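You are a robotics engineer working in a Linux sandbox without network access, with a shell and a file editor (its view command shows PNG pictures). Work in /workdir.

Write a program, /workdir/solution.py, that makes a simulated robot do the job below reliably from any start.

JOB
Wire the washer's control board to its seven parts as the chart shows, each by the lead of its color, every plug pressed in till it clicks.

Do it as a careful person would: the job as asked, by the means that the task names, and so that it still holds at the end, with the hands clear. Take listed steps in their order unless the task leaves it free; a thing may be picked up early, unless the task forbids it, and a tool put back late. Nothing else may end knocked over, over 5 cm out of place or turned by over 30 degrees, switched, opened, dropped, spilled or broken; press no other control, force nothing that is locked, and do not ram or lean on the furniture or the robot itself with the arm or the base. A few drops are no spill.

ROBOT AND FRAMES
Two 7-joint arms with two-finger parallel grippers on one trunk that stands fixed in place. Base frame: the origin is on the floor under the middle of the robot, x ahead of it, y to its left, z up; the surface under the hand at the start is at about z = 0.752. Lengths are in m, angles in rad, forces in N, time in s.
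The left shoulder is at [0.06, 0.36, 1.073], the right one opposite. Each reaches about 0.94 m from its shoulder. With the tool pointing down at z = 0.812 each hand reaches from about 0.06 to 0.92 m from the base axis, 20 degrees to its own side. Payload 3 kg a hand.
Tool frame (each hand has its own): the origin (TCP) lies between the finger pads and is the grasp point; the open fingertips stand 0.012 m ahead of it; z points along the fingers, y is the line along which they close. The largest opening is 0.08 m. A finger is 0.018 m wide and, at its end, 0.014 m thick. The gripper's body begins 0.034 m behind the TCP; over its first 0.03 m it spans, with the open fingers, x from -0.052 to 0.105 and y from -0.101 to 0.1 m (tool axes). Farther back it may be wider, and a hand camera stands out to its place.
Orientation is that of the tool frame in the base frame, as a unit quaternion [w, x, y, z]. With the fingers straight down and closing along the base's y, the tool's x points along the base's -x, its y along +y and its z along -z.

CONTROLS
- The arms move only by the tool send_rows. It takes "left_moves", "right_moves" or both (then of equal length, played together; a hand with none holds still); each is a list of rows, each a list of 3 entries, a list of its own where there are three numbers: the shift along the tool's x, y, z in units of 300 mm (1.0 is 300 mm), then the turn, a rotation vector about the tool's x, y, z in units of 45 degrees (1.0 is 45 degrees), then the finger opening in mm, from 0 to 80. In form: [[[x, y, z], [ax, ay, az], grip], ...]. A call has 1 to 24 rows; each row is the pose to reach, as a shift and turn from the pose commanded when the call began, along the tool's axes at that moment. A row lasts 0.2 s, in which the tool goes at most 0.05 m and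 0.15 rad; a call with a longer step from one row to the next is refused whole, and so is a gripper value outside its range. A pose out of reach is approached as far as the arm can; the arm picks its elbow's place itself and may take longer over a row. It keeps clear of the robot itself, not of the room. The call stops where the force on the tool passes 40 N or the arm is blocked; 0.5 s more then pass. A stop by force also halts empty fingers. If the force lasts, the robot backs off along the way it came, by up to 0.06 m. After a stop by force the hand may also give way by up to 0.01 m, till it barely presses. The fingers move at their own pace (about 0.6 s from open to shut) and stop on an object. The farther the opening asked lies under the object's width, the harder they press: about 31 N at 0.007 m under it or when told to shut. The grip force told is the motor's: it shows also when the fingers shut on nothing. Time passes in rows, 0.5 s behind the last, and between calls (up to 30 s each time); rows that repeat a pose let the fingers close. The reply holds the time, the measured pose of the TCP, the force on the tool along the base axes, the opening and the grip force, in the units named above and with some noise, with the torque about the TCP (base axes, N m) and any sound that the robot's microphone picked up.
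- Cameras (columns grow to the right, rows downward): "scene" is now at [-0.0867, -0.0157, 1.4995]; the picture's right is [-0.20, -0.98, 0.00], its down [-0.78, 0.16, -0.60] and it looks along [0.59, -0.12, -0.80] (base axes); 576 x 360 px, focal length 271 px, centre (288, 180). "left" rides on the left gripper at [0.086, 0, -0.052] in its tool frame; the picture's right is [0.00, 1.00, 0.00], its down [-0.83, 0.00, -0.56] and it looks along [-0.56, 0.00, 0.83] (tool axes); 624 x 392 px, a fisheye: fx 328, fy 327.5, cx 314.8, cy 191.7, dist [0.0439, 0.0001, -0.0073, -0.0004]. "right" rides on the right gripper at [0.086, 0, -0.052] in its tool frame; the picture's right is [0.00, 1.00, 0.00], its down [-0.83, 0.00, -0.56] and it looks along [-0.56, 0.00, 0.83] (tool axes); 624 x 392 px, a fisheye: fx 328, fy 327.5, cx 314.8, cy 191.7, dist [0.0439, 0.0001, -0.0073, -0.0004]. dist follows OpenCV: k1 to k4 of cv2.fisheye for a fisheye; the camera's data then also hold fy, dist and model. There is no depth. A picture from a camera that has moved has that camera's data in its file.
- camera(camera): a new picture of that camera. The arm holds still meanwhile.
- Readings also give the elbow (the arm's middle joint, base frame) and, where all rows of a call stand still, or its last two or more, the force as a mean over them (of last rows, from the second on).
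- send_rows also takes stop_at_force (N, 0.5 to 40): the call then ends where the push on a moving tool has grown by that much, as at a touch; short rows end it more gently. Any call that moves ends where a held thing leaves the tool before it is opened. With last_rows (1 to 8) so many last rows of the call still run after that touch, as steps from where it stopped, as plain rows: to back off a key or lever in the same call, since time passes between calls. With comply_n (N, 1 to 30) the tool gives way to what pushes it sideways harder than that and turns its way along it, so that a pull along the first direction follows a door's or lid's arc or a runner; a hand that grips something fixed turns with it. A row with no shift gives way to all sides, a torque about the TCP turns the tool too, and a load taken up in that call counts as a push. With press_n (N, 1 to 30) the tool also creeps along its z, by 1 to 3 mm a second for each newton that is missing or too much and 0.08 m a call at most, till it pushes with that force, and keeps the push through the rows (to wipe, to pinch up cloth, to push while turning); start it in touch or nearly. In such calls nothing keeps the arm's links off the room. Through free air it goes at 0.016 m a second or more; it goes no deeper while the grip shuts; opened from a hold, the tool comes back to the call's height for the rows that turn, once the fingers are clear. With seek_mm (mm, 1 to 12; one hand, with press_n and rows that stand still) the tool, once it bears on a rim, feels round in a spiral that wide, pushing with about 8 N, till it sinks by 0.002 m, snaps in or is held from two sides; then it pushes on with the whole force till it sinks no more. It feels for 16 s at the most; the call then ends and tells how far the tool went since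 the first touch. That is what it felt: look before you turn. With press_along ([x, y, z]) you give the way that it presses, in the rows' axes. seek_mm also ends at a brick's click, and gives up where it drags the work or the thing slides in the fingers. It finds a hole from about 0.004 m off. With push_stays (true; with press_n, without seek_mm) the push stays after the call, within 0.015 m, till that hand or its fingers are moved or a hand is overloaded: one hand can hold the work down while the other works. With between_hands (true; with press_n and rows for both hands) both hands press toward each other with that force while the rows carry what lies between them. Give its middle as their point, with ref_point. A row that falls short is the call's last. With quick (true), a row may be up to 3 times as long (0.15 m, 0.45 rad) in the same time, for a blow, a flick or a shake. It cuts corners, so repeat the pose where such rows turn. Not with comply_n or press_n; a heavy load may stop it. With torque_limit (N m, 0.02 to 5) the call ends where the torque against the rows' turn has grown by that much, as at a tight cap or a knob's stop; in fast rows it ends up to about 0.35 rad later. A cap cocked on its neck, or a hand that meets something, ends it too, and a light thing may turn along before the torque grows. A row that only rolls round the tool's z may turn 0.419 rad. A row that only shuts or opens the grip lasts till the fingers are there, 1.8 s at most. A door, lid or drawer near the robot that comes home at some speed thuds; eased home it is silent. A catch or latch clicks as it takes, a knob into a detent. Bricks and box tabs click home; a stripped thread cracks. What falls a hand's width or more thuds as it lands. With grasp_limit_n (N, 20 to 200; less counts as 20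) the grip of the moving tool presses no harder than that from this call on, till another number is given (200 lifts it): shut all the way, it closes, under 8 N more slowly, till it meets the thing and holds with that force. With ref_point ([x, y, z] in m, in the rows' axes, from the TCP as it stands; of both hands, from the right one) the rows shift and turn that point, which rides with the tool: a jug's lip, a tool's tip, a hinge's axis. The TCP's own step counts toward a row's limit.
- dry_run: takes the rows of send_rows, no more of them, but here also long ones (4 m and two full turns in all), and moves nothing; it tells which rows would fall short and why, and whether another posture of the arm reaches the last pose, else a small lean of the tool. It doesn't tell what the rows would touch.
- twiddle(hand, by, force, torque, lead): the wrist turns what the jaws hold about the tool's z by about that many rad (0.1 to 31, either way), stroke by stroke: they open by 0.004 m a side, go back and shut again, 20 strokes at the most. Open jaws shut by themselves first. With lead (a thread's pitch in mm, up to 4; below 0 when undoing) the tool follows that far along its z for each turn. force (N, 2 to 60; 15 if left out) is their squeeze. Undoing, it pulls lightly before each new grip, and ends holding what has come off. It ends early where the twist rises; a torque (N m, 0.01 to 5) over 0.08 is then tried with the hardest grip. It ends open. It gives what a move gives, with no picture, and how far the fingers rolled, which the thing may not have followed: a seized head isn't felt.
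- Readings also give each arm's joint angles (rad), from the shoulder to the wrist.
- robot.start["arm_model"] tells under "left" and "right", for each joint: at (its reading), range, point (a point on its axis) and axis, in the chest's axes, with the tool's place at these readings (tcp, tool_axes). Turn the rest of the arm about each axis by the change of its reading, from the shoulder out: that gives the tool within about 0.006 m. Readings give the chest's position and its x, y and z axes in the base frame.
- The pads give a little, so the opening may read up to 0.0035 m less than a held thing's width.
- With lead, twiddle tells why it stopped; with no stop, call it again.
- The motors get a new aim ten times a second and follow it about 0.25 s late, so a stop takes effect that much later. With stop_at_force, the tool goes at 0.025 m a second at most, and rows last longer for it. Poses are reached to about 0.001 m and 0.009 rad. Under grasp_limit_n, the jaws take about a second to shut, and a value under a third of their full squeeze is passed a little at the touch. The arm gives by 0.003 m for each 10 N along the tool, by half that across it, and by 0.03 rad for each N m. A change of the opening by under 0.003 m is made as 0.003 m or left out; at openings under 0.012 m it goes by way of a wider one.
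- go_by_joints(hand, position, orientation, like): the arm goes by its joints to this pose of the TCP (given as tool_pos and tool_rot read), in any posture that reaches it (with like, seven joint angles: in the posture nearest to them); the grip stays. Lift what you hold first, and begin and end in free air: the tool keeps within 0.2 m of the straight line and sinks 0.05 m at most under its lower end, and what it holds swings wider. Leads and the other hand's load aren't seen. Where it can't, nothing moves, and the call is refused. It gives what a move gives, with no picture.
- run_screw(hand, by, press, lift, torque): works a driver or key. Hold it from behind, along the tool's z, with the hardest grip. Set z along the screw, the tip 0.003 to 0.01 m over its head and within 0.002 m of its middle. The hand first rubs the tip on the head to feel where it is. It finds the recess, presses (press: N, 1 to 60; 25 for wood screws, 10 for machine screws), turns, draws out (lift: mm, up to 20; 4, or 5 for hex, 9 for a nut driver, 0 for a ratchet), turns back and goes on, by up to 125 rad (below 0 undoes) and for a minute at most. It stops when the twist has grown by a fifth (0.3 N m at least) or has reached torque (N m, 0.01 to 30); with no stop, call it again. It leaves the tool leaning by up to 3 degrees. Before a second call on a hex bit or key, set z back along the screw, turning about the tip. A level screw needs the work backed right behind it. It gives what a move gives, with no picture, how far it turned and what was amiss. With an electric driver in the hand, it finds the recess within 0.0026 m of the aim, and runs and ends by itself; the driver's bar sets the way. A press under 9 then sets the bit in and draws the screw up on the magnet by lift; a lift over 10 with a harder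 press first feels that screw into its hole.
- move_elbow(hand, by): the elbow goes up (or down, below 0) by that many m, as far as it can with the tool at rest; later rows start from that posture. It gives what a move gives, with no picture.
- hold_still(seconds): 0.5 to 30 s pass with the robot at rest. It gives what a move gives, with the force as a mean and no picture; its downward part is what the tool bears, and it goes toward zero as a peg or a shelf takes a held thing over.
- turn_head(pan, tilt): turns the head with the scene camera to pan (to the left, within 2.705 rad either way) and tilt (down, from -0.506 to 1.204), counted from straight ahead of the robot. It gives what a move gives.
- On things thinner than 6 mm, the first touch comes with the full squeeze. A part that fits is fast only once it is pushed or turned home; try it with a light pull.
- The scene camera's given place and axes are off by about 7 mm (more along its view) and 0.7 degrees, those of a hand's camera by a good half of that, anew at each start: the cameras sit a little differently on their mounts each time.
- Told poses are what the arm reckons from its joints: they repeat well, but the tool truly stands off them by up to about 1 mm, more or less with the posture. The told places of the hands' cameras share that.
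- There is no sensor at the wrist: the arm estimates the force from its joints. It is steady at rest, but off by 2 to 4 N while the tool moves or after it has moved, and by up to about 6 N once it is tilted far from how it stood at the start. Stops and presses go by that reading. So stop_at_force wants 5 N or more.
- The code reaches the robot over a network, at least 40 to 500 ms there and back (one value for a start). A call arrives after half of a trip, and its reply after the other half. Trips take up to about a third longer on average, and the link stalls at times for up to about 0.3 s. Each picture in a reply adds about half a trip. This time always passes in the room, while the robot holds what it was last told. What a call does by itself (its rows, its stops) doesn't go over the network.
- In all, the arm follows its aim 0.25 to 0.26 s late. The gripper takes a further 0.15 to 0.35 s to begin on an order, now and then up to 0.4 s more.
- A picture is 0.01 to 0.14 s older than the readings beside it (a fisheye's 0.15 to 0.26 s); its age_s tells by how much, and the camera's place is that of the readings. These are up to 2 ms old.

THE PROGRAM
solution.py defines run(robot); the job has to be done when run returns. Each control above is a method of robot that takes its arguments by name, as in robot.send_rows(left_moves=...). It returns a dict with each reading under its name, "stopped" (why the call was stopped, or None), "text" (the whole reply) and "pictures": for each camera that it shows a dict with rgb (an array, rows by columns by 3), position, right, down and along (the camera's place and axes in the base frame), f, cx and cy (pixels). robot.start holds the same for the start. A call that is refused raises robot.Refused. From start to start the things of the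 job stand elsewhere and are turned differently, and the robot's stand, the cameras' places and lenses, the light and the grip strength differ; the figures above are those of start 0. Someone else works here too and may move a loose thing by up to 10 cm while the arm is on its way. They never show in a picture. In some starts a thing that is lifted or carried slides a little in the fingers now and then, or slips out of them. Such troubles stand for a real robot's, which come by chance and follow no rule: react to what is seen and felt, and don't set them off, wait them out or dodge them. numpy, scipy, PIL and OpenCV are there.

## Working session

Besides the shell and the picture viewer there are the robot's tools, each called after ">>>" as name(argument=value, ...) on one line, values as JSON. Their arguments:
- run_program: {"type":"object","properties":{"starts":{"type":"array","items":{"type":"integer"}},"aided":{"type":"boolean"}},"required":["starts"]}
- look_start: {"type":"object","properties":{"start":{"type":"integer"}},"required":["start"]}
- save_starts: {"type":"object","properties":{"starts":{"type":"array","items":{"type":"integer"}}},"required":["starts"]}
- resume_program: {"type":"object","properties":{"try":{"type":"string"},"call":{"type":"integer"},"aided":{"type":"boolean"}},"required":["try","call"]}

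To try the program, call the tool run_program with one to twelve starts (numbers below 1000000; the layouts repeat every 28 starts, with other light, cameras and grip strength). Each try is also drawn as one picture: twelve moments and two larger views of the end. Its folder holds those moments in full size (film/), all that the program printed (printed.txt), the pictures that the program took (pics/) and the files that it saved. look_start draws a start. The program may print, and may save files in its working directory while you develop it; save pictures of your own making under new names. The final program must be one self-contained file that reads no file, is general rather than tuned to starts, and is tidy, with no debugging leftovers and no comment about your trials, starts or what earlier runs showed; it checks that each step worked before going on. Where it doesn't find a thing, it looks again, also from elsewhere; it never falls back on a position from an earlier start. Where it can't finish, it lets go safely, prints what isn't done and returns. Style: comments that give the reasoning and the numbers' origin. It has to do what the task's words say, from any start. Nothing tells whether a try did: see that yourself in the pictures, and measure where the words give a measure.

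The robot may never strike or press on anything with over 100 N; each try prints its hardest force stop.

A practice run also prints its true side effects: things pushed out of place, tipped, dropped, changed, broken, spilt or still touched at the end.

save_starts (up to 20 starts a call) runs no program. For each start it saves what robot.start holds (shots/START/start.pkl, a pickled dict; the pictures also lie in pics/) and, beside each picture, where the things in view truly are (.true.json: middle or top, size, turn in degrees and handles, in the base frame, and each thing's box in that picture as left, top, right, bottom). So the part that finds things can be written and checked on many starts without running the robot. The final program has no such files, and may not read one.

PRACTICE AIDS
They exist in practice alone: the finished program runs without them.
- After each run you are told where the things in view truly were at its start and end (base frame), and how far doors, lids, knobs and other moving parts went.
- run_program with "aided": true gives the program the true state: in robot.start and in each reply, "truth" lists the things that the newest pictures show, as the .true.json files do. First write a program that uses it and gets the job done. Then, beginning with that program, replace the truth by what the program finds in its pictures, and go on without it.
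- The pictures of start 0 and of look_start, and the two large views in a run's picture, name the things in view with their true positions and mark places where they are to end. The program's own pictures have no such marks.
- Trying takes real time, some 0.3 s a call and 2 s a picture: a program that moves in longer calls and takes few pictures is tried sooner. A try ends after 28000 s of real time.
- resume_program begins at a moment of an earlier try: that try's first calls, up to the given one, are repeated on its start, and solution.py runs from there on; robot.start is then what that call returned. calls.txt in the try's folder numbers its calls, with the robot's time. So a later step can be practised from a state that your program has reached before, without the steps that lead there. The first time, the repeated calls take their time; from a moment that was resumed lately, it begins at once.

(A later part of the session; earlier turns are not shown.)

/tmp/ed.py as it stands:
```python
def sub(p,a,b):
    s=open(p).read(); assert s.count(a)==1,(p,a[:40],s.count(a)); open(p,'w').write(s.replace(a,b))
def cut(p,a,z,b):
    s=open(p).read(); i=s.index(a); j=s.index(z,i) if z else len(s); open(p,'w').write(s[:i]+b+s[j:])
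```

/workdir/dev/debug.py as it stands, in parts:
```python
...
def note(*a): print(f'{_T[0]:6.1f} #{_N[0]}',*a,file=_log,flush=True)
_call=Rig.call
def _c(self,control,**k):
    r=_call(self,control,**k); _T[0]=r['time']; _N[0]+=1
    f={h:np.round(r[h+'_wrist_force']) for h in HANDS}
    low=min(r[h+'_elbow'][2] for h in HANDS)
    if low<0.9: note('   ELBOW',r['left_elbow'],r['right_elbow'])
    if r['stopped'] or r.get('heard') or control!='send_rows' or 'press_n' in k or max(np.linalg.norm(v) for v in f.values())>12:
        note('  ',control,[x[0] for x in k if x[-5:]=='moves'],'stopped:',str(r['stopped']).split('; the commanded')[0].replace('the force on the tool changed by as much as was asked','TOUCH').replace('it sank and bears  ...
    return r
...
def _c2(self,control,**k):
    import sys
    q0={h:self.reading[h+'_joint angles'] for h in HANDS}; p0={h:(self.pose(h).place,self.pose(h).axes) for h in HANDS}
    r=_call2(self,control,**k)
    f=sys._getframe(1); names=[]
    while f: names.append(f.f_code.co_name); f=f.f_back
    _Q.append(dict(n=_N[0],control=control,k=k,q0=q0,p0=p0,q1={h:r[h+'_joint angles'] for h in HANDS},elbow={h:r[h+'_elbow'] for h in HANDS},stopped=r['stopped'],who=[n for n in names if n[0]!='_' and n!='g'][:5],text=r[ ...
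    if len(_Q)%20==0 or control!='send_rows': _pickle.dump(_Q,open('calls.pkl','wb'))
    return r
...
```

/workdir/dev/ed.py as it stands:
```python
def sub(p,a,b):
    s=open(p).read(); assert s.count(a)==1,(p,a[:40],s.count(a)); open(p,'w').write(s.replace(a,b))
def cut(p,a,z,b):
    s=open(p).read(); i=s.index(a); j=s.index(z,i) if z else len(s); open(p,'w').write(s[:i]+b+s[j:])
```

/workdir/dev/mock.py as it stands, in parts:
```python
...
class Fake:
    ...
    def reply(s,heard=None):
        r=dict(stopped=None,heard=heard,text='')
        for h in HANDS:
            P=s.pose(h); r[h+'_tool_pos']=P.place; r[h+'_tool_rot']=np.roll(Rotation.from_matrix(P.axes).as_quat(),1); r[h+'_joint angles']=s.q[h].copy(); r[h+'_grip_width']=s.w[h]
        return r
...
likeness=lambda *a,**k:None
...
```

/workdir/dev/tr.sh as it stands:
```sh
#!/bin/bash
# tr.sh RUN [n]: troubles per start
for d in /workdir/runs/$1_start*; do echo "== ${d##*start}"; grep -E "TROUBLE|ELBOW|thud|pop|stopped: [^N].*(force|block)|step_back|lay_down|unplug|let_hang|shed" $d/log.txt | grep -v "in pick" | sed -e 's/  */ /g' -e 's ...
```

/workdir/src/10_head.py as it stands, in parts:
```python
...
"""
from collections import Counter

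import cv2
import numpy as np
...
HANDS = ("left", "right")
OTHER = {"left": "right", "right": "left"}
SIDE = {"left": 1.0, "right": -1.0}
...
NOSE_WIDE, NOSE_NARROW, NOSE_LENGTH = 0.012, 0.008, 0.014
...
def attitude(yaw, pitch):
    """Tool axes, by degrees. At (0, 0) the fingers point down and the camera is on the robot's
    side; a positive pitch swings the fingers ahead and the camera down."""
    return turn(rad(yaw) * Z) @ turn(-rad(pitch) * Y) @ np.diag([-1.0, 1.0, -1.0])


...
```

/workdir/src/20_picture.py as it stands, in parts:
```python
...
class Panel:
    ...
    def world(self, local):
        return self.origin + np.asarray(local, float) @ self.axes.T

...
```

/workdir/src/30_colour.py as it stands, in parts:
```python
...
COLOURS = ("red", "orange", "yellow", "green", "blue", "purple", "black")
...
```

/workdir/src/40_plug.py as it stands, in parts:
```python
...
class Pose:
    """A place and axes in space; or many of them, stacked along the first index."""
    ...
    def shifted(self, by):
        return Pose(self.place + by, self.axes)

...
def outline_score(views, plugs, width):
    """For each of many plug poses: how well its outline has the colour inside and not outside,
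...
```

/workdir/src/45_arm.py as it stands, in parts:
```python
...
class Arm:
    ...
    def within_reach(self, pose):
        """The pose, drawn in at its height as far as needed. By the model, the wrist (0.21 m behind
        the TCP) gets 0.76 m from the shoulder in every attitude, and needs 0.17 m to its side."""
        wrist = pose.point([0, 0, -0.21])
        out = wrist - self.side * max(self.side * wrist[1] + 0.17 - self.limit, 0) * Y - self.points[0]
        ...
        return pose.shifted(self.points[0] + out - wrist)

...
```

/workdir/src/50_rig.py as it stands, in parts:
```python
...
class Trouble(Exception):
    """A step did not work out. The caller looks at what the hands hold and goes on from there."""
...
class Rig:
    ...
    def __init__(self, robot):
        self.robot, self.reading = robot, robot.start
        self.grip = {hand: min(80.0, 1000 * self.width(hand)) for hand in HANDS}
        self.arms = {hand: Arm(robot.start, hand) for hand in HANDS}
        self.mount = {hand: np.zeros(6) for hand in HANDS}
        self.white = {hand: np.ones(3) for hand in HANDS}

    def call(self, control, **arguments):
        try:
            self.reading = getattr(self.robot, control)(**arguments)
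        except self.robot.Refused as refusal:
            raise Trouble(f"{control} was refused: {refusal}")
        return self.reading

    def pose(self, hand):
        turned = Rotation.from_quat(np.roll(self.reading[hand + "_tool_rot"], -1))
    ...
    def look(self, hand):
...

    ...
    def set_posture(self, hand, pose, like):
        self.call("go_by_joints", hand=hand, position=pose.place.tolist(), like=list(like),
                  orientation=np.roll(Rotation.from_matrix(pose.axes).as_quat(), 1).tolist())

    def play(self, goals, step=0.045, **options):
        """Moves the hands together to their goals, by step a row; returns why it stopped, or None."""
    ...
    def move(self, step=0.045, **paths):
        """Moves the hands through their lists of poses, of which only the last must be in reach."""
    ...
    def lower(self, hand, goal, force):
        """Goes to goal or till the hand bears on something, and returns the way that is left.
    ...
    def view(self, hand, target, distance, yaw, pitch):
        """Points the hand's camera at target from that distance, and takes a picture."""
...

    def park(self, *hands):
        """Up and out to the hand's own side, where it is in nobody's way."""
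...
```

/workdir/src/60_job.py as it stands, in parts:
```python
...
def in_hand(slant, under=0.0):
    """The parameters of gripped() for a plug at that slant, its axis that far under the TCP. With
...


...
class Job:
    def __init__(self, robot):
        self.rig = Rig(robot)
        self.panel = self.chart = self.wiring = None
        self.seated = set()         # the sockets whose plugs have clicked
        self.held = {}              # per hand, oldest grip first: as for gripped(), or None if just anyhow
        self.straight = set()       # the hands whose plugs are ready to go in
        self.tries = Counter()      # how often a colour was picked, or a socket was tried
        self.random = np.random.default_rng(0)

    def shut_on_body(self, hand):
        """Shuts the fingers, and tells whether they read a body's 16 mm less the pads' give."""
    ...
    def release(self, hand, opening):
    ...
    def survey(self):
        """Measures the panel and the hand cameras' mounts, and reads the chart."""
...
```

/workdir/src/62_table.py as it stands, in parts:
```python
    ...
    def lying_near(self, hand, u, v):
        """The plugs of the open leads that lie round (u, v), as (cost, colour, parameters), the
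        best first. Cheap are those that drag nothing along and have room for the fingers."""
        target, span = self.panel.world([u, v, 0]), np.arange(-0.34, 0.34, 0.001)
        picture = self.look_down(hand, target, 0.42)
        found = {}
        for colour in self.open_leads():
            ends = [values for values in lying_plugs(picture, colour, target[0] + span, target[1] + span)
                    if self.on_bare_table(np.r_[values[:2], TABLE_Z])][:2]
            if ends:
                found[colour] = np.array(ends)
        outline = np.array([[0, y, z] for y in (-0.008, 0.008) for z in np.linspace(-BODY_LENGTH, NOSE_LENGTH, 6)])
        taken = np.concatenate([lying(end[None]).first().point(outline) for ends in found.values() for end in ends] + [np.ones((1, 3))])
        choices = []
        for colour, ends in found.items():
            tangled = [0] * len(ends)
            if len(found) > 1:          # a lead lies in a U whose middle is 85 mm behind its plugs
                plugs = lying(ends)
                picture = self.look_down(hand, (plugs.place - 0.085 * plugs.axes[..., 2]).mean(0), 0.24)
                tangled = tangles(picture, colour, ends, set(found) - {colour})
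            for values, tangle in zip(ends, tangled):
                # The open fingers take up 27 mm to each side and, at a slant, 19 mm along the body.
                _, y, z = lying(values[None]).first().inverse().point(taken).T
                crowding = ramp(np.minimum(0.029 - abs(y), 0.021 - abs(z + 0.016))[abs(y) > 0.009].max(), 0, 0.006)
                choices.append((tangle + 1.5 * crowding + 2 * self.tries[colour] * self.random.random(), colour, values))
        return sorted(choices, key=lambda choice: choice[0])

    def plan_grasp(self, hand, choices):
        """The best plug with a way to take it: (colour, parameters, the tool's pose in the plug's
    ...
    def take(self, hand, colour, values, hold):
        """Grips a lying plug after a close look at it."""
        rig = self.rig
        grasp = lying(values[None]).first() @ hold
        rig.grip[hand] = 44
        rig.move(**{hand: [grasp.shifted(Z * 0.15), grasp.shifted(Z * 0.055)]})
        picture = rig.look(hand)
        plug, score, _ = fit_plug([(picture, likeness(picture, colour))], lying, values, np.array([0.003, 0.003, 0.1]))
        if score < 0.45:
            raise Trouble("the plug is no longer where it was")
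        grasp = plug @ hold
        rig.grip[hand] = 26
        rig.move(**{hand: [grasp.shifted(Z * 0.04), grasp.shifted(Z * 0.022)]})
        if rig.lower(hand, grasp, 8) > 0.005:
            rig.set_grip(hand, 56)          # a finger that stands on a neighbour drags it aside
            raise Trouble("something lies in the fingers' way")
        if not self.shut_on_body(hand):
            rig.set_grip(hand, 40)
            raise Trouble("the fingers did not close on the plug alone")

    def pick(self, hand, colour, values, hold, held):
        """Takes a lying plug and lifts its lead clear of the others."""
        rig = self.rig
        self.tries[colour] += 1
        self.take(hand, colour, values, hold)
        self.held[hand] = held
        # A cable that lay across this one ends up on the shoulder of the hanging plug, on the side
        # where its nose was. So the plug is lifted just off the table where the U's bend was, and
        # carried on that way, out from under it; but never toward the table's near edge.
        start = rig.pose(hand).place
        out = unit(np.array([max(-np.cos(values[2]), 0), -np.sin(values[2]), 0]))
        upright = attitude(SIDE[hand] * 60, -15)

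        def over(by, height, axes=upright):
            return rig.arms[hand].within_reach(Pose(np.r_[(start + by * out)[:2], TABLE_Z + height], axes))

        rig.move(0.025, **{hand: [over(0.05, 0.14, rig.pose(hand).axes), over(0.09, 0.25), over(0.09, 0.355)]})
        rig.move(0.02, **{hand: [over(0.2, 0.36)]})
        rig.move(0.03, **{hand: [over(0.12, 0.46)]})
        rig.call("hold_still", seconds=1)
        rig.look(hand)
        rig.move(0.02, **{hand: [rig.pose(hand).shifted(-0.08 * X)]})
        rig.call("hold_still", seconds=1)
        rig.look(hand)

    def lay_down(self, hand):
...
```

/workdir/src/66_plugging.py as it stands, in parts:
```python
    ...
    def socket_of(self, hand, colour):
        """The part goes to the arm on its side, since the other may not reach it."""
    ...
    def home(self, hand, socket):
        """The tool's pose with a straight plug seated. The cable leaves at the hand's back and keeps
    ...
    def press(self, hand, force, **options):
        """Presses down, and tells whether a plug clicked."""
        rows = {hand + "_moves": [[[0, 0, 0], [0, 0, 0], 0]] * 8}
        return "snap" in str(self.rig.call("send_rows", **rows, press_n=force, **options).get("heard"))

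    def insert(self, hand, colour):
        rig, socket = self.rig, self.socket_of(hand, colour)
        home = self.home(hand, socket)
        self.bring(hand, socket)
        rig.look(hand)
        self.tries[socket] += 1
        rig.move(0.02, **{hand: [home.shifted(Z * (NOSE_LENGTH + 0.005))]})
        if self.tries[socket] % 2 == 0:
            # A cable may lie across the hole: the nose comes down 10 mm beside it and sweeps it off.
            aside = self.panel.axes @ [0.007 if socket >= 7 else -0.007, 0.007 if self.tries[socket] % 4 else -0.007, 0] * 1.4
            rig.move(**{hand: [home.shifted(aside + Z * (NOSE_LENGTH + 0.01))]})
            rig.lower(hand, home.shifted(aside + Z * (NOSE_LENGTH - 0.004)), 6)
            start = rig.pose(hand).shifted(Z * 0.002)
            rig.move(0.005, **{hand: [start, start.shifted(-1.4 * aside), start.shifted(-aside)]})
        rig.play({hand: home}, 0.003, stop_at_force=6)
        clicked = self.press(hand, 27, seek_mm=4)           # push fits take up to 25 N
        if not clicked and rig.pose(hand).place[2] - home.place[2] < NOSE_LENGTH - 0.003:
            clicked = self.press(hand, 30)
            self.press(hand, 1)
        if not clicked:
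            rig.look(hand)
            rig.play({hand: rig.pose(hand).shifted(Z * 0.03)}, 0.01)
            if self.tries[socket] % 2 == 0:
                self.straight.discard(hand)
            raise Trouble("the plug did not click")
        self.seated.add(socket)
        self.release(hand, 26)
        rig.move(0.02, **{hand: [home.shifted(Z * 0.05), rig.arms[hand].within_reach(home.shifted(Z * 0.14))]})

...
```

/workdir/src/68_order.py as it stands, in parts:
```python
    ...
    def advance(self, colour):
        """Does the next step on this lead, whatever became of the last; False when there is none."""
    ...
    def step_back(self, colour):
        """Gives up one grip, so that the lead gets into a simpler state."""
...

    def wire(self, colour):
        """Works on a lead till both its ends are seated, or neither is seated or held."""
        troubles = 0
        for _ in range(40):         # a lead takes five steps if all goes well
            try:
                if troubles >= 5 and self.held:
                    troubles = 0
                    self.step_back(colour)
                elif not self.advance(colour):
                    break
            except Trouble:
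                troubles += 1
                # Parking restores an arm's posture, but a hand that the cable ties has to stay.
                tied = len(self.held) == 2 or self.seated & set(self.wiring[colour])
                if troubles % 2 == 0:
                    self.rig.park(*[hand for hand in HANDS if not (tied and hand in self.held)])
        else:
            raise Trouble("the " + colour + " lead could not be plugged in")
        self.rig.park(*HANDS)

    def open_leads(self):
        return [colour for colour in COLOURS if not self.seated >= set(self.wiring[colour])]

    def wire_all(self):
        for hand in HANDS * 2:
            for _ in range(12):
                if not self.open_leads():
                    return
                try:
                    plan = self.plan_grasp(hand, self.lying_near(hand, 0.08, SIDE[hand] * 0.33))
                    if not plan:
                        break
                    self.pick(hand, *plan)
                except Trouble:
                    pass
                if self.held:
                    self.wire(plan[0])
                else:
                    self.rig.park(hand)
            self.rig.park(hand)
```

```bash
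cd /workdir && cat > /tmp/e.py <<'E'
exec(open('/workdir/dev/ed.py').read())
sub('src/10_head.py','from collections import Counter\n','from collections import Counter\nfrom contextlib import suppress\n')
sub('src/50_rig.py','''        self.call("go_by_joints", hand=hand, position=pose.place.tolist(), like=list(like),
                  orientation=np.roll(Rotation.from_matrix(pose.axes).as_quat(), 1).tolist())
''','''        with suppress(Trouble):         # refused, nothing moves; the move that follows is checked anyway
            self.call("go_by_joints", hand=hand, position=pose.place.tolist(), like=list(like),
                      orientation=np.roll(Rotation.from_matrix(pose.axes).as_quat(), 1).tolist())
''')
sub('src/50_rig.py','''        self.white = {hand: np.ones(3) for hand in HANDS}
''','''        self.white = {hand: np.ones(3) for hand in HANDS}
        self.popped = False         # a plug was heard to leave its socket
''')
sub('src/50_rig.py','''        return self.reading

    def pose''','''        self.popped |= self.heard("pop")
        return self.reading

    def heard(self, sound):
        return sound in str(self.reading.get("heard"))

    def pose''')
sub('src/62_table.py','''        rig.call("hold_still", seconds=1)
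        rig.look(hand)
        rig.move(0.02, **{hand: [rig.pose(hand).shifted(-0.08 * X)]})
        rig.call("hold_still", seconds=1)
        rig.look(hand)
''','')
sub('src/66_plugging.py','''        return "snap" in str(self.rig.call("send_rows", **rows, press_n=force, **options).get("heard"))
''','''        self.rig.call("send_rows", **rows, press_n=force, **options)
        return self.rig.heard("snap")

    def withdraw(self, hand):
        """Lets a seated plug go; the fingers open just enough to pass it, as its neighbours stand close."""
        self.release(hand, 26)
        now = self.rig.pose(hand)
        self.rig.move(0.02, **{hand: [now.shifted(Z * 0.05), self.rig.arms[hand].within_reach(now.shifted(Z * 0.14))]})
''')
sub('src/66_plugging.py','''        rig.look(hand)
        self.tries[socket] += 1''','''        self.tries[socket] += 1''')
sub('src/66_plugging.py','''            rig.look(hand)
''','')
cut('src/66_plugging.py','        self.release(hand, 26)\n        rig.move(0.02',None,'''        self.withdraw(hand)

    def grip_seated(self, hand, socket):
        """Grips the plug in a socket from above, and tells whether there was one."""
        rig, grasp = self.rig, self.home(hand, socket)
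        rig.park(*HANDS)
        rig.grip[hand] = 28
        rig.move(**{hand: [rig.arms[hand].within_reach(grasp.shifted(Z * 0.2)), grasp.shifted(Z * 0.05)]})
        if rig.lower(hand, grasp, 10) > 0.004:
            raise Trouble("something lies in the fingers' way")
        if self.shut_on_body(hand):
            return True
        self.withdraw(hand)
        return False

    def unplug(self, hand, colour):
        """Draws a lead out again whose other end got loose: hanging, that end can be caught."""
        rig, socket = self.rig, self.socket_of(hand, colour)
        if not self.grip_seated(hand, socket):
            self.inspect()
            raise Trouble("the seated plug was missed")
        popped, grasp = rig.popped, rig.pose(hand)
        rig.play({hand: grasp.shifted(Z * 0.025)}, 0.004)
        rig.popped = popped         # this one was meant
        if rig.pose(hand).place[2] - grasp.place[2] < NOSE_LENGTH:
            self.withdraw(hand)
            self.doubtful.add(socket)
            raise Trouble("the plug does not come out")
        self.held[hand] = in_hand(0)
        self.seated.discard(socket)
        rig.move(0.02, **{hand: [rig.arms[hand].within_reach(grasp.shifted(Z * 0.38))]})

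    def inspect(self):
        """Looks whether the plugs that clicked are still in their sockets, and feels for those in
        doubt, pressing them once more. Tells whether all of them were as they should be."""
        rig, pictures = self.rig, []
        if rig.popped:
            self.doubtful, rig.popped = set(self.seated), False
        for hand in HANDS:
            rig.park(OTHER[hand])
            rig.grip[hand] = 80
            pictures.append(rig.view(hand, self.panel.world([0.11, SIDE[hand] * 0.06, 0.05]), 0.3, self.panel.yaw, -15))
        for colour in COLOURS:
            for hand in HANDS:
                socket = self.socket_of(hand, colour)
                plug = Pose(self.panel.sockets[[socket]], [attitude(self.panel.yaw, 0)])
                # An empty socket scores up to 0.1, a plug with cables across it 0.3 or more.
                seen = max(outline_score([(p, likeness(p, colour))], plug, 0.003)[0] for p in pictures) > 0.22
                if socket in self.seated and (socket in self.doubtful or not seen):
                    self.doubtful.add(socket)
                    with suppress(Trouble):
                        if self.grip_seated(hand, socket):
                            self.press(hand, 30)
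                            self.withdraw(hand)
                        else:
                            self.seated.discard(socket)
                        self.doubtful.discard(socket)
        rig.park(*HANDS)
''')
sub('src/66_plugging.py','pressing them once more. Tells whether all of them were as they should be."""','pressing them once more."""')
sub('src/60_job.py','''        self.held = {} ''','''        self.doubtful = set()       # those of them that may have come loose again
        self.held = {} ''')
cut('src/68_order.py','    def wire(self, colour):',None,'''    def wire(self, colour):
        """Works on a lead till both its ends are seated or neither is held, and empties the hands."""
        troubles = 0
        for _ in range(40):         # a lead takes five steps if all goes well
            try:
                if troubles >= 5 and self.held:
                    troubles = 0
                    self.step_back(colour)
                elif self.out_of_time() or not self.advance(colour):
                    break
            except Trouble:
                troubles += 1
                # Parking restores an arm's posture, but a hand that the cable ties has to stay.
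                tied = len(self.held) == 2 or self.seated & set(self.wiring[colour])
                if troubles % 2 == 0:
                    self.rig.park(*[hand for hand in HANDS if not (tied and hand in self.held)])
        for _ in range(4):
            if self.held:
                with suppress(Trouble):
                    self.step_back(colour)
        for hand in list(self.held):
            self.release(hand, 40)
        self.rig.park(*HANDS)

    def out_of_time(self):
        return self.rig.reading["time"] > 5000         # four times what the job takes

    def open_leads(self):
        return [colour for colour in COLOURS if not self.seated >= set(self.wiring[colour])]

    def wire_side(self, hand, u, v):
        """Wires the leads that this hand finds round (u, v)."""
        for _ in range(10):
            if not self.open_leads() or self.out_of_time():
                break
            plan = self.plan_grasp(hand, self.lying_near(hand, u, v))
            if not plan:
                break
            with suppress(Trouble):
                self.pick(hand, *plan)
            if self.held:
                self.wire(plan[0])
            self.rig.park(hand)
        self.rig.park(hand)

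    def wire_all(self):
        """The leads lie to both sides of the panel; later rounds look from nearer and farther too."""
        for u, v in ((0.08, 0.33), (0.0, 0.2), (0.15, 0.45)) * 2:
            for hand in HANDS:
                self.wire_side(hand, u, SIDE[hand] * v)
            self.inspect()
            for colour in self.open_leads():
                self.wire(colour)
            if self.out_of_time() or not (self.open_leads() or self.doubtful):
                return


def run(robot):
    job = Job(robot)
    try:
        job.survey()
        job.wire_all()
    except Trouble as trouble:
        print("Stopped:", trouble)
    if job.wiring is None:
        print("Not done: no lead is plugged in.")
    elif job.open_leads():
        print("Not done: these leads are not plugged in at both ends:", ", ".join(job.open_leads()))
    elif job.doubtful:
        print("Not sure that every plug still sits fast.")
    else:
        print("All seven leads are plugged in.")
''')
# debug: looks round inserts
open('dev/debug.py','a').write('''
_br=Job.bring
def _br2(self,hand,socket):
    _br(self,hand,socket)
    if self.tries[socket]: self.rig.look(hand)
Job.bring=_br2
_run=run
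def run(robot):
    _run(robot)
    _pickle.dump(_Q,open('calls.pkl','wb'))
    for c in ('scene',): robot.camera(camera=c)
''')
sub('dev/debug.py',"    if r['stopped'] or r.get('heard') or control!='send_rows' or","    if 'leant' in r['text']: note('   LEANT',control,r['text'][r['text'].index('leant')-40:][:200])\n    if control=='go_by_joints':\n        h=k['hand']; note('   swing',h,'off',np.round(1000*np.linalg.norm(np.array(r[h+'_tool_pos'])-k['position']),1),'dq',np.round(np.abs(np.array(r[h+'_joint angles'])-k['like']).max(),2),r['stopped'])\n    elif r['stopped'] or r.get('heard') or control!='send_rows' or")
sub('dev/debug.py',"    r=_call(self,control,**k); _T[0]","    try: r=_call(self,control,**k)\n    except Trouble as t: note('   REFUSED',t); raise\n    _T[0]")
sub('dev/debug.py',"    if len(_Q)%20==0 or control!='send_rows':","    if len(_Q)%50==0:")
E
python3 /tmp/e.py && sed -i 's/TROUBLE|ELBOW|thud/TROUBLE|ELBOW|LEANT|REFUSED|thud/' dev/tr.sh && python3 dev/mock.py "[(.455,-.1)]" && dev/mk.sh dev/debug.py
```

```text
Traceback (most recent call last):
  File "/workdir/dev/mock.py", line 93, in <module>
    for xy in eval(sys.argv[1]) if len(sys.argv)>1 else [(.355,.05),(.405,-.15),(.605,-.1),(.605,0),(.505,-.1)]: whole(np.array(xy))
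                                                                                                                 ~~~~~^^^^^^^^^^^^^^
  File "/workdir/dev/mock.py", line 85, in whole
    sd=SIDE[hand]; lead(j,f,hand,colour,np.array([xy[0]+u+RND.normal(0,.02),xy[1]+sd*RND.uniform(.25,.34),-sd*rad(90)+RND.uniform(-.5,.5)]))
                   ~~~~^^^^^^^^^^^^^^^^^^^^^^^^^^^^^^^^^^^^^^^^^^^^^^^^^^^^^^^^^^^^^^^^^^^^^^^^^^^^^^^^^^^^^^^^^^^^^^^^^^^^^^^^^^^^^^^^^^^^^
  File "/workdir/dev/mock.py", line 78, in lead
    try: j.wire(colour)
         ~~~~~~^^^^^^^^
  File "<string>", line 1179, in wire
  File "<string>", line 1196, in out_of_time
KeyError: 'time'
```

```bash
cd /workdir && cat > /tmp/e.py <<'E'
exec(open('/workdir/dev/ed.py').read())
sub('dev/mock.py',"r=dict(stopped=None,heard=heard,text='')","r=dict(stopped=None,heard=heard,text='',time=0)")
sub('src/62_table.py','for colour in self.open_leads():','for colour in self.loose_leads():')
sub('src/62_table.py','"""The plugs of the open leads that','"""The plugs of the loose leads that')
sub('src/68_order.py','''    def wire_side(self''','''    def loose_leads(self):
        return [colour for colour in COLOURS if not self.seated & set(self.wiring[colour])]

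    def wire_side(self''')
sub('src/68_order.py','if not self.open_leads() or self.out_of_time():\n                break','if not self.loose_leads() or self.out_of_time():\n                break')
E
python3 /tmp/e.py && python3 dev/mock.py "[(.455,-.1)]" && dev/mk.sh dev/debug.py
```

```text
[ 0.455 -0.1  ] out 0.688 low 1.1 swings 62 calls 529 open []
1354 solution.py
```

>>> run_program(starts=[52,55,231,750,60,59,64,66,67,70])

```text
start 52: the program ran to its end; ended at 5029 s after 1849 calls; force stops 1, the hardest at 50 N; side effects: pressed on workroom window with the arm or base; picture: runs/020_start52/film.png
truly, at the start (base frame, m): yellow lead middle [0.5, 0.259, 0.743]; yellow plug middle [0.478, 0.158, 0.748], turned -90.0 degrees; yellow plug middle [0.52, 0.158, 0.748], turned -88.0 degrees; red lead middle [0.481, -0.528, 0.743]; red plug middle [0.459, -0.426, 0.748], turned -92.0 degrees; red plug middle [0.501, -0.426, 0.748], turned -93.0 degrees; purple lead middle [0.293, -0.499, 0.743]; purple plug middle [0.316, -0.398, 0.748], turned -113.0 degrees; purple plug middle [0.355, -0.416, 0.748], turned -111.0 degrees; blue lead middle [0.335, 0.237, 0.743]; blue plug middle [0.309, 0.137, 0.748], turned -96.0 degrees; blue plug middle [0.351, 0.134, 0.748], turned -92.0 degrees; green lead middle [0.719, 0.191, 0.743]; green plug middle [0.662, 0.105, 0.748], turned -111.0 degrees; green plug middle [0.7, 0.089, 0.748], turned -115.0 degrees; orange lead middle [0.41, 0.269, 0.743]
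truly, at the end (base frame, m): yellow lead middle [0.488, -0.161, 0.804]; yellow plug middle [0.457, -0.106, 0.778], turned -160.0 degrees; yellow plug middle [0.474, -0.118, 0.766], turned 126.0 degrees; red lead middle [0.469, -0.034, 0.808]; red plug middle [0.56, -0.026, 0.804], turned 180.0 degrees; red plug middle [0.405, -0.108, 0.784], turned 0.0 degrees; purple lead middle [0.48, -0.081, 0.799]; purple plug middle [0.405, -0.024, 0.784], turned 0.0 degrees; purple plug middle [0.56, -0.088, 0.804], turned -180.0 degrees; blue lead middle [0.497, -0.213, 0.807]; blue plug middle [0.56, -0.15, 0.804], turned 0.0 degrees; blue plug middle [0.405, -0.192, 0.784], turned -179.0 degrees; green lead middle [0.481, -0.197, 0.806]; green plug middle [0.405, -0.276, 0.784], turned 180.0 degrees; green plug middle [0.56, -0.212, 0.804], turned 0.0 degrees; orange lead middle [0.478, -0.217, 0.818]
Not done: these leads are not plugged in at both ends: yellow, black

start 55: the program ran to its end; ended at 5086 s after 1946 calls; force stops 1, the hardest at 48 N; side effects: pressed on workroom window with the arm or base; picture: runs/020_start55/film.png
truly, at the start (base frame, m): yellow lead middle [0.499, 0.233, 0.743]; yellow plug middle [0.496, 0.129, 0.748], turned -80.0 degrees; yellow plug middle [0.537, 0.136, 0.748], turned -78.0 degrees; red lead middle [0.464, -0.538, 0.743]; red plug middle [0.46, -0.434, 0.748], turned -102.0 degrees; red plug middle [0.501, -0.441, 0.748], turned -103.0 degrees; purple lead middle [0.327, -0.514, 0.743]; purple plug middle [0.318, -0.41, 0.748], turned -97.0 degrees; purple plug middle [0.36, -0.415, 0.748], turned -93.0 degrees; blue lead middle [0.373, 0.242, 0.744]; blue plug middle [0.322, 0.15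, 0.748], turned -179.0 degrees; blue plug middle [0.362, 0.14, 0.748], turned -153.0 degrees; green lead middle [0.682, 0.209, 0.743]; green plug middle [0.616, 0.129, 0.748], turned -117.0 degrees; green plug middle [0.653, 0.11, 0.748], turned -121.0 degrees; orange lead middle [0.423, 0.221, 0.744]
truly, at the end (base frame, m): yellow lead middle [0.499, -0.044, 0.808]; yellow plug middle [0.56, 0.036, 0.804], turned 0.0 degrees; yellow plug middle [0.405, -0.066, 0.784], turned 180.0 degrees; red lead middle [0.47, -0.033, 0.813]; red plug middle [0.56, -0.026, 0.804], turned 180.0 degrees; red plug middle [0.405, -0.108, 0.784], turned 0.0 degrees; purple lead middle [0.469, -0.273, 0.788]; purple plug middle [0.512, -0.194, 0.761], turned -144.0 degrees; purple plug middle [0.522, -0.28, 0.762], turned -126.0 degrees; blue lead middle [0.479, -0.127, 0.825]; blue plug middle [0.405, -0.192, 0.784], turned -179.0 degrees; blue plug middle [0.56, -0.15, 0.804], turned -179.0 degrees; green lead middle [0.508, -0.541, 0.775]; green plug middle [0.471, -0.645, 0.748], turned 44.0 degrees; green plug middle [0.49, -0.441, 0.748], turned 167.0 degrees; orange lead middle [0.501, -0.184, 0.809]
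Not done: these leads are not plugged in at both ends: green, purple, black

start 231: the program ran to its end; ended at 1439 s after 730 calls; force stops 0; side effects: none; picture: runs/020_start231/film.png
truly, at the start (base frame, m): yellow lead middle [0.73, 0.366, 0.743]; yellow plug middle [0.691, 0.271, 0.748], turned -100.0 degrees; yellow plug middle [0.732, 0.263, 0.748], turned -98.0 degrees; red lead middle [0.651, -0.404, 0.743]; red plug middle [0.619, -0.305, 0.748], turned -86.0 degrees; red plug middle [0.661, -0.301, 0.748], turned -87.0 degrees; purple lead middle [0.507, -0.261, 0.743]; purple plug middle [0.489, -0.159, 0.748], turned -92.0 degrees; purple plug middle [0.531, -0.16, 0.748], turned -89.0 degrees; blue lead middle [0.549, 0.376, 0.745]; blue plug middle [0.498, 0.285, 0.748], turned -103.0 degrees; blue plug middle [0.536, 0.274, 0.748], turned -107.0 degrees; green lead middle [0.869, 0.384, 0.743]; green plug middle [0.817, 0.294, 0.748], turned -108.0 degrees; green plug middle [0.856, 0.281, 0.748], turned -112.0 degrees; orange lead middle [0.575, 0.368, 0.745]
truly, at the end (base frame, m): yellow lead middle [0.7, 0.109, 0.808]; yellow plug middle [0.76, 0.186, 0.804], turned 0.0 degrees; yellow plug middle [0.605, 0.084, 0.784], turned 180.0 degrees; red lead middle [0.694, 0.06, 0.798]; red plug middle [0.605, 0.042, 0.784], turned 0.0 degrees; red plug middle [0.76, 0.124, 0.804], turned -179.0 degrees; purple lead middle [0.678, 0.06, 0.812]; purple plug middle [0.605, 0.126, 0.784], turned 0.0 degrees; purple plug middle [0.76, 0.062, 0.804], turned -179.0 degrees; blue lead middle [0.696, -0.06, 0.827]; blue plug middle [0.76, 0.0, 0.804], turned 0.0 degrees; blue plug middle [0.605, -0.042, 0.784],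 turned -180.0 degrees; green lead middle [0.676, -0.064, 0.801]; green plug middle [0.605, -0.126, 0.784], turned -180.0 degrees; green plug middle [0.76, -0.062, 0.804], turned 0.0 degrees; orange lead middle [0.663, -0.085, 0.823]
All seven leads are plugged in.

start 750: the program ran to its end; ended at 1318 s after 734 calls; force stops 0; side effects: none; picture: runs/020_start750/film.png
truly, at the start (base frame, m): yellow lead middle [0.722, 0.302, 0.743]; yellow plug middle [0.683, 0.206, 0.748], turned -100.0 degrees; yellow plug middle [0.725, 0.199, 0.748], turned -98.0 degrees; red lead middle [0.625, -0.491, 0.743]; red plug middle [0.622, -0.387, 0.748], turned -103.0 degrees; red plug middle [0.664, -0.395, 0.748], turned -104.0 degrees; purple lead middle [0.556, -0.515, 0.743]; purple plug middle [0.542, -0.412, 0.748], turned -94.0 degrees; purple plug middle [0.584, -0.414, 0.748], turned -91.0 degrees; blue lead middle [0.512, 0.309, 0.743]; blue plug middle [0.489, 0.208, 0.748], turned -94.0 degrees; blue plug middle [0.531, 0.207, 0.748], turned -90.0 degrees; green lead middle [0.884, 0.261, 0.743]; green plug middle [0.853, 0.162, 0.748], turned -95.0 degrees; green plug middle [0.894, 0.158, 0.748], turned -99.0 degrees; orange lead middle [0.6, 0.299, 0.743]
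truly, at the end (base frame, m): yellow lead middle [0.701, 0.006, 0.812]; yellow plug middle [0.76, 0.086, 0.804], turned 0.0 degrees; yellow plug middle [0.605, -0.016, 0.784], turned 180.0 degrees; red lead middle [0.664, 0.015, 0.824]; red plug middle [0.76, 0.024, 0.804], turned 179.0 degrees; red plug middle [0.605, -0.058, 0.784], turned 0.0 degrees; purple lead middle [0.695, 0.035, 0.832]; purple plug middle [0.76, -0.038, 0.804], turned -180.0 degrees; purple plug middle [0.605, 0.026, 0.784], turned 0.0 degrees; blue lead middle [0.679, -0.089, 0.803]; blue plug middle [0.605, -0.142, 0.784], turned -180.0 degrees; blue plug middle [0.76, -0.1, 0.804], turned 0.0 degrees; green lead middle [0.675, -0.163, 0.802]; green plug middle [0.605, -0.226, 0.784], turned -180.0 degrees; green plug middle [0.76, -0.162, 0.804], turned 0.0 degrees; orange lead middle [0.667, -0.183, 0.808]
All seven leads are plugged in.

start 60: the program ran to its end; ended at 1439 s after 837 calls; force stops 0; side effects: none; picture: runs/020_start60/film.png
truly, at the start (base frame, m): yellow lead middle [0.461, 0.43, 0.743]; yellow plug middle [0.442, 0.328, 0.748], turned -88.0 degrees; yellow plug middle [0.484, 0.329, 0.748], turned -86.0 degrees; red lead middle [0.39, -0.33, 0.743]; red plug middle [0.386, -0.226, 0.748], turned -101.0 degrees; red plug middle [0.427, -0.232, 0.748], turned -103.0 degrees; purple lead middle [0.309, -0.33, 0.743]; purple plug middle [0.295, -0.228, 0.748], turned -94.0 degrees; purple plug middle [0.337, -0.23, 0.748], turned -91.0 degrees; blue lead middle [0.324, 0.434, 0.744]; blue plug middle [0.265, 0.35, 0.748], turned -146.0 degrees; blue plug middle [0.303, 0.332, 0.748], turned -129.0 degrees; green lead middle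 [0.58, 0.415, 0.743]; green plug middle [0.532, 0.323, 0.748], turned -104.0 degrees; green plug middle [0.573, 0.311, 0.748], turned -108.0 degrees; orange lead middle [0.367, 0.438, 0.744]
truly, at the end (base frame, m): yellow lead middle [0.415, 0.204, 0.818]; yellow plug middle [0.355, 0.134, 0.784], turned 180.0 degrees; yellow plug middle [0.51, 0.236, 0.804], turned 0.0 degrees; red lead middle [0.415, 0.166, 0.826]; red plug middle [0.51, 0.174, 0.804], turned 180.0 degrees; red plug middle [0.355, 0.092, 0.784], turned 0.0 degrees; purple lead middle [0.447, 0.18, 0.838]; purple plug middle [0.51, 0.112, 0.804], turned -180.0 degrees; purple plug middle [0.355, 0.176, 0.784], turned 0.0 degrees; blue lead middle [0.424, 0.066, 0.815]; blue plug middle [0.355, 0.008, 0.784], turned -180.0 degrees; blue plug middle [0.51, 0.05, 0.804], turned 0.0 degrees; green lead middle [0.426, -0.012, 0.804]; green plug middle [0.355, -0.076, 0.784], turned -180.0 degrees; green plug middle [0.51, -0.012, 0.804], turned 0.0 degrees; orange lead middle [0.414, -0.034, 0.825]
All seven leads are plugged in.

start 59: the program ran to its end; ended at 1398 s after 799 calls; force stops 0; side effects: none; picture: runs/020_start59/film.png
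truly, at the start (base frame, m): yellow lead middle [0.501, 0.349, 0.744]; yellow plug middle [0.483, 0.244, 0.748], turned 166.0 degrees; yellow plug middle [0.52, 0.25, 0.748], turned -120.0 degrees; red lead middle [0.466, -0.429, 0.743]; red plug middle [0.424, -0.334, 0.748], turned -80.0 degrees; red plug middle [0.465, -0.325, 0.748], turned -81.0 degrees; purple lead middle [0.336, -0.434, 0.743]; purple plug middle [0.331, -0.331, 0.748], turned -99.0 degrees; purple plug middle [0.372, -0.337, 0.748], turned -96.0 degrees; blue lead middle [0.281, 0.331, 0.743]; blue plug middle [0.293, 0.228, 0.748], turned -80.0 degrees; blue plug middle [0.333, 0.241, 0.748], turned -73.0 degrees; green lead middle [0.556, 0.341, 0.744]; green plug middle [0.571, 0.238, 0.748], turned -56.0 degrees; green plug middle [0.61, 0.253, 0.748], turned -30.0 degrees; orange lead middle [0.435, 0.347, 0.743]
truly, at the end (base frame, m): yellow lead middle [0.5, 0.056, 0.812]; yellow plug middle [0.56, 0.136, 0.804], turned 0.0 degrees; yellow plug middle [0.405, 0.034, 0.784], turned -180.0 degrees; red lead middle [0.465, 0.065, 0.826]; red plug middle [0.56, 0.074, 0.804], turned 180.0 degrees; red plug middle [0.405, -0.008, 0.784], turned 0.0 degrees; purple lead middle [0.496, 0.081, 0.838]; purple plug middle [0.56, 0.012, 0.804], turned -180.0 degrees; purple plug middle [0.405, 0.076, 0.784], turned 0.0 degrees; blue lead middle [0.494, -0.107, 0.807]; blue plug middle [0.56, -0.05, 0.804], turned 0.0 degrees; blue plug middle [0.405, -0.092, 0.784], turned 180.0 degrees; green lead middle [0.479, -0.112, 0.806]; green plug middle [0.405, -0.176, 0.784], turned -180.0 degrees; green plug middle [0.56, -0.112, 0.804], turned 0.0 degrees; orange lead middle [0.502, -0.09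, 0.812]
All seven leads are plugged in.

start 64: the program ran to its end; ended at 1285 s after 732 calls; force stops 0; side effects: none; picture: runs/020_start64/film.png
truly, at the start (base frame, m): yellow lead middle [0.61, 0.352, 0.743]; yellow plug middle [0.635, 0.251, 0.748], turned -64.0 degrees; yellow plug middle [0.672, 0.269, 0.748], turned -62.0 degrees; red lead middle [0.634, -0.455, 0.743]; red plug middle [0.597, -0.358, 0.748], turned -83.0 degrees; red plug middle [0.638, -0.351, 0.748], turned -84.0 degrees; purple lead middle [0.561, -0.455, 0.743]; purple plug middle [0.504, -0.368, 0.748], turned -69.0 degrees; purple plug middle [0.543, -0.352, 0.748], turned -65.0 degrees; blue lead middle [0.458, 0.268, 0.743]; blue plug middle [0.441, 0.165, 0.748], turned -91.0 degrees; blue plug middle [0.483, 0.167, 0.748], turned -87.0 degrees; green lead middle [0.83, 0.319, 0.743]; green plug middle [0.768, 0.236, 0.748], turned -113.0 degrees; green plug middle [0.807, 0.218, 0.748], turned -117.0 degrees; orange lead middle [0.515, 0.318, 0.743]
truly, at the end (base frame, m): yellow lead middle [0.617, 0.114, 0.815]; yellow plug middle [0.555, 0.034, 0.784], turned -180.0 degrees; yellow plug middle [0.71, 0.136, 0.804], turned 0.0 degrees; red lead middle [0.652, 0.007, 0.825]; red plug middle [0.555, -0.008, 0.784], turned 0.0 degrees; red plug middle [0.71, 0.074, 0.804], turned 180.0 degrees; purple lead middle [0.648, 0.081, 0.83]; purple plug middle [0.71, 0.012, 0.804], turned 180.0 degrees; purple plug middle [0.555, 0.076, 0.784], turned 0.0 degrees; blue lead middle [0.631, -0.044, 0.799]; blue plug middle [0.555, -0.092, 0.784], turned -180.0 degrees; blue plug middle [0.71, -0.05, 0.804], turned 0.0 degrees; green lead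 middle [0.627, -0.124, 0.807]; green plug middle [0.555, -0.176, 0.784], turned -180.0 degrees; green plug middle [0.71, -0.112, 0.804], turned 0.0 degrees; orange lead middle [0.613, -0.135, 0.819]
All seven leads are plugged in.

start 66: the program ran to its end; ended at 1238 s after 772 calls; force stops 0; side effects: none; picture: runs/020_start66/film.png
truly, at the start (base frame, m): yellow lead middle [0.54, 0.411, 0.743]; yellow plug middle [0.482, 0.326, 0.748], turned -112.0 degrees; yellow plug middle [0.52, 0.309, 0.748], turned -110.0 degrees; red lead middle [0.445, -0.374, 0.744]; red plug middle [0.446, -0.269, 0.748], turned 146.0 degrees; red plug middle [0.486, -0.28, 0.748], turned -145.0 degrees; purple lead middle [0.428, -0.411, 0.744]; purple plug middle [0.359, -0.332, 0.748], turned -27.0 degrees; purple plug middle [0.397, -0.313, 0.748], turned -36.0 degrees; blue lead middle [0.351, 0.321, 0.743]; blue plug middle [0.296, 0.232, 0.748], turned -113.0 degrees; blue plug middle [0.336, 0.218, 0.748], turned -106.0 degrees; green lead middle [0.655, 0.38, 0.743]; green plug middle [0.609, 0.287, 0.748], turned -104.0 degrees; green plug middle [0.65, 0.276, 0.748], turned -108.0 degrees; orange lead middle [0.392, 0.386, 0.744]
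truly, at the end (base frame, m): yellow lead middle [0.501, 0.106, 0.812]; yellow plug middle [0.56, 0.186, 0.804], turned 0.0 degrees; yellow plug middle [0.405, 0.084, 0.784], turned 180.0 degrees; red lead middle [0.463, 0.114, 0.833]; red plug middle [0.56, 0.124, 0.804], turned 180.0 degrees; red plug middle [0.405, 0.042, 0.784], turned 0.0 degrees; purple lead middle [0.497, 0.132, 0.83]; purple plug middle [0.56, 0.062, 0.804], turned -180.0 degrees; purple plug middle [0.405, 0.126, 0.784], turned 0.0 degrees; blue lead middle [0.494, -0.059, 0.812]; blue plug middle [0.56, 0.0, 0.804], turned 0.0 degrees; blue plug middle [0.405, -0.042, 0.784], turned -180.0 degrees; green lead middle [0.481, -0.065, 0.799]; green plug middle [0.405, -0.126, 0.784], turned -180.0 degrees; green plug middle [0.56, -0.062, 0.804], turned 0.0 degrees; orange lead middle [0.502, -0.039, 0.811]
All seven leads are plugged in.

start 67: the program ran to its end; ended at 1363 s after 738 calls; force stops 0; side effects: none; picture: runs/020_start67/film.png
truly, at the start (base frame, m): yellow lead middle [0.659, 0.273, 0.743]; yellow plug middle [0.652, 0.17, 0.748], turned -81.0 degrees; yellow plug middle [0.694, 0.176, 0.748], turned -79.0 degrees; red lead middle [0.687, -0.462, 0.744]; red plug middle [0.609, -0.39, 0.748], turned -115.0 degrees; red plug middle [0.646, -0.368, 0.748], turned -140.0 degrees; purple lead middle [0.467, -0.406, 0.743]; purple plug middle [0.439, -0.306, 0.748], turned -86.0 degrees; purple plug middle [0.481, -0.303, 0.748], turned -83.0 degrees; blue lead middle [0.487, 0.326, 0.743]; blue plug middle [0.48, 0.222, 0.748], turned -84.0 degrees; blue plug middle [0.522, 0.228, 0.748], turned -81.0 degrees; green lead middle [0.749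, 0.272, 0.743]; green plug middle [0.728, 0.17, 0.748], turned -88.0 degrees; green plug middle [0.77, 0.17, 0.748], turned -93.0 degrees; orange lead middle [0.468, 0.194, 0.743]
truly, at the end (base frame, m): yellow lead middle [0.647, 0.009, 0.806]; yellow plug middle [0.71, 0.086, 0.804], turned 0.0 degrees; yellow plug middle [0.555, -0.016, 0.784], turned -180.0 degrees; red lead middle [0.628, 0.009, 0.806]; red plug middle [0.71, 0.024, 0.804], turned -180.0 degrees; red plug middle [0.555, -0.058, 0.784], turned 0.0 degrees; purple lead middle [0.619, -0.042, 0.822]; purple plug middle [0.555, 0.026, 0.784], turned 0.0 degrees; purple plug middle [0.71, -0.038, 0.804], turned 179.0 degrees; blue lead middle [0.645, -0.16, 0.823]; blue plug middle [0.71, -0.1, 0.804], turned 0.0 degrees; blue plug middle [0.555, -0.142, 0.784], turned -180.0 degrees; green lead middle [0.627, -0.163, 0.802]; green plug middle [0.555, -0.226, 0.784], turned -180.0 degrees; green plug middle [0.71, -0.162, 0.804], turned -1.0 degrees; orange lead middle [0.652, -0.135, 0.836]
All seven leads are plugged in.

start 70: the program ran to its end; ended at 1256 s after 764 calls; force stops 0; side effects: none; picture: runs/020_start70/film.png
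truly, at the start (base frame, m): yellow lead middle [0.531, 0.287, 0.743]; yellow plug middle [0.498, 0.193, 0.748], turned -107.0 degrees; yellow plug middle [0.538, 0.181, 0.748], turned -157.0 degrees; red lead middle [0.452, -0.521, 0.746]; red plug middle [0.406, -0.427, 0.748], turned -81.0 degrees; red plug middle [0.474, -0.414, 0.748], turned -88.0 degrees; purple lead middle [0.399, -0.508, 0.743]; purple plug middle [0.345, -0.419, 0.748], turned -68.0 degrees; purple plug middle [0.385, -0.405, 0.748], turned -19.0 degrees; blue lead middle [0.31, 0.304, 0.743]; blue plug middle [0.304, 0.2, 0.748], turned -84.0 degrees; blue plug middle [0.346, 0.206, 0.748], turned -81.0 degrees; green lead middle [0.615, 0.325, 0.743]; green plug middle [0.557, 0.24, 0.748], turned -68.0 degrees; green plug middle [0.595, 0.223, 0.748], turned -116.0 degrees; orange lead middle [0.409, 0.267, 0.743]
truly, at the end (base frame, m): yellow lead middle [0.499, 0.01, 0.81]; yellow plug middle [0.56, 0.086, 0.804], turned 1.0 degrees; yellow plug middle [0.405, -0.016, 0.784], turned -180.0 degrees; red lead middle [0.464, 0.015, 0.833]; red plug middle [0.56, 0.024, 0.804], turned 179.0 degrees; red plug middle [0.405, -0.058, 0.784], turned 0.0 degrees; purple lead middle [0.47, -0.043, 0.823]; purple plug middle [0.405, 0.026, 0.784], turned 0.0 degrees; purple plug middle [0.56, -0.038, 0.804], turned -180.0 degrees; blue lead middle [0.493, -0.159, 0.82]; blue plug middle [0.56, -0.1, 0.804], turned 0.0 degrees; blue plug middle [0.405, -0.142, 0.784], turned 179.0 degrees; green lead middle [0.476, -0.162, 0.802]; green plug middle [0.405, -0.226, 0.784], turned -180.0 degrees; green plug middle [0.56, -0.162, 0.804], turned 0.0 degrees; orange lead middle [0.501,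 -0.141, 0.808]
All seven leads are plugged in.
```

```bash
cd /workdir && dev/tr.sh 020 14 170
```

```text
== 231
== 52
 126.1 #78 LEANT go_by_joints .0379, -0.39, 1.398]
 127.7 #79 LEANT send_rows of: [2.618, -2.967]
 127.7 #79 send_rows ['l', 'r'] stopped: stopped in row 4 (left hand): the arm was blocked (upper arm on something outside) heard: None [-2. 0. 1.] [ 4. -2. 2.] ['the lef
 127.7 #79 catch : stopped in row 4 (left hand): the arm was blocked (upper arm on something outside); the commanded pose is now the measured one
 129.2 #80 LEANT go_by_joints 131, -0.3949, 1.394]
 131.2 #81 LEANT send_rows of: [2.793, -2.793]
 131.2 #81 send_rows ['l', 'r'] stopped: stopped in row 2 (left hand): the arm was blocked (upper arm on something outside) heard: None [-2. 2. 0.] [ 3. -0. 1.] ['the lef
 131.2 #81 catch : stopped in row 2 (left hand): the arm was blocked (upper arm on something outside); the commanded pose is now the measured one
 133.1 #82 LEANT send_rows of: [4.887, -0.698]
 133.1 #82 send_rows ['l'] stopped: stopped in row 2 (left hand): the arm was blocked (upper arm on something outside) heard: None [-2. 2. 0.] [ 2. -0. 1.] ['the left upp
 134.5 #83 LEANT go_by_joints 0068, -0.395, 1.393]
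 135.7 #84 LEANT send_rows of: [2.618, -4.363]
 135.7 #84 send_rows ['r'] stopped: stopped in row 3 (left hand): the arm was blocked (upper arm on something outside) heard: None [-3. 2. 2.] [ 4. -0. 3.] ['the left upp
 139.3 #85 LEANT go_by_joints 48, -0.3609, 1.3809]
== 55
 113.7 #77 LEANT go_by_joints 39, -0.3889, 1.3981]
 115.1 #78 LEANT send_rows of: [2.618, -2.967]
 115.1 #78 send_rows ['l', 'r'] stopped: stopped in row 4 (left hand): the arm was blocked (upper arm on something outside) heard: None [-2. 3. 1.] [-1. 2. -1.] ['the lef
 115.1 #78 catch : stopped in row 4 (left hand): the arm was blocked (upper arm on something outside); the commanded pose is now the measured one
 116.5 #79 LEANT go_by_joints 014, -0.3939, 1.394]
 117.5 #80 LEANT send_rows of: [2.793, -2.793]
 117.5 #80 send_rows ['l', 'r'] stopped: stopped in row 2 (left hand): the arm was blocked (upper arm on something outside) heard: None [-2. 2. 1.] [-0. 1. -2.] ['the lef
 117.5 #80 catch : stopped in row 2 (left hand): the arm was blocked (upper arm on something outside); the commanded pose is now the measured one
 118.2 #81 LEANT send_rows of: [4.887, -0.698]
 118.2 #81 send_rows ['l'] stopped: stopped in row 1 (left hand): the arm was blocked (upper arm on something outside) heard: None [-2. 2. 0.] [-0. 1. -2.] ['the left upp
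 120.2 #82 LEANT go_by_joints 78, -0.3941, 1.3939]
 121.6 #83 LEANT send_rows of: [2.618, -2.967]
 121.6 #83 send_rows ['r'] stopped: stopped in row 2 (left hand): the arm was blocked (upper arm on something outside) heard: None [-2. 1. 2.] [ 1. 1. -1.] ['the left upp
 123.8 #84 LEANT go_by_joints 349, -0.376, 1.3849]
== 59
 638.0 #366 take : something lies in the fingers' way
== 60
 171.4 #105 insert : the plug did not click
 194.4 #118 let_hang left
== 64
 576.2 #333 take : something lies in the fingers' way
== 66
 553.6 #351 take : something lies in the fingers' way
== 67
1135.0 #612 take : something lies in the fingers' way
1316.1 #708 insert : the plug did not click
== 70
 462.8 #281 insert : the plug did not click
== 750
1271.3 #704 insert : the plug did not click
```

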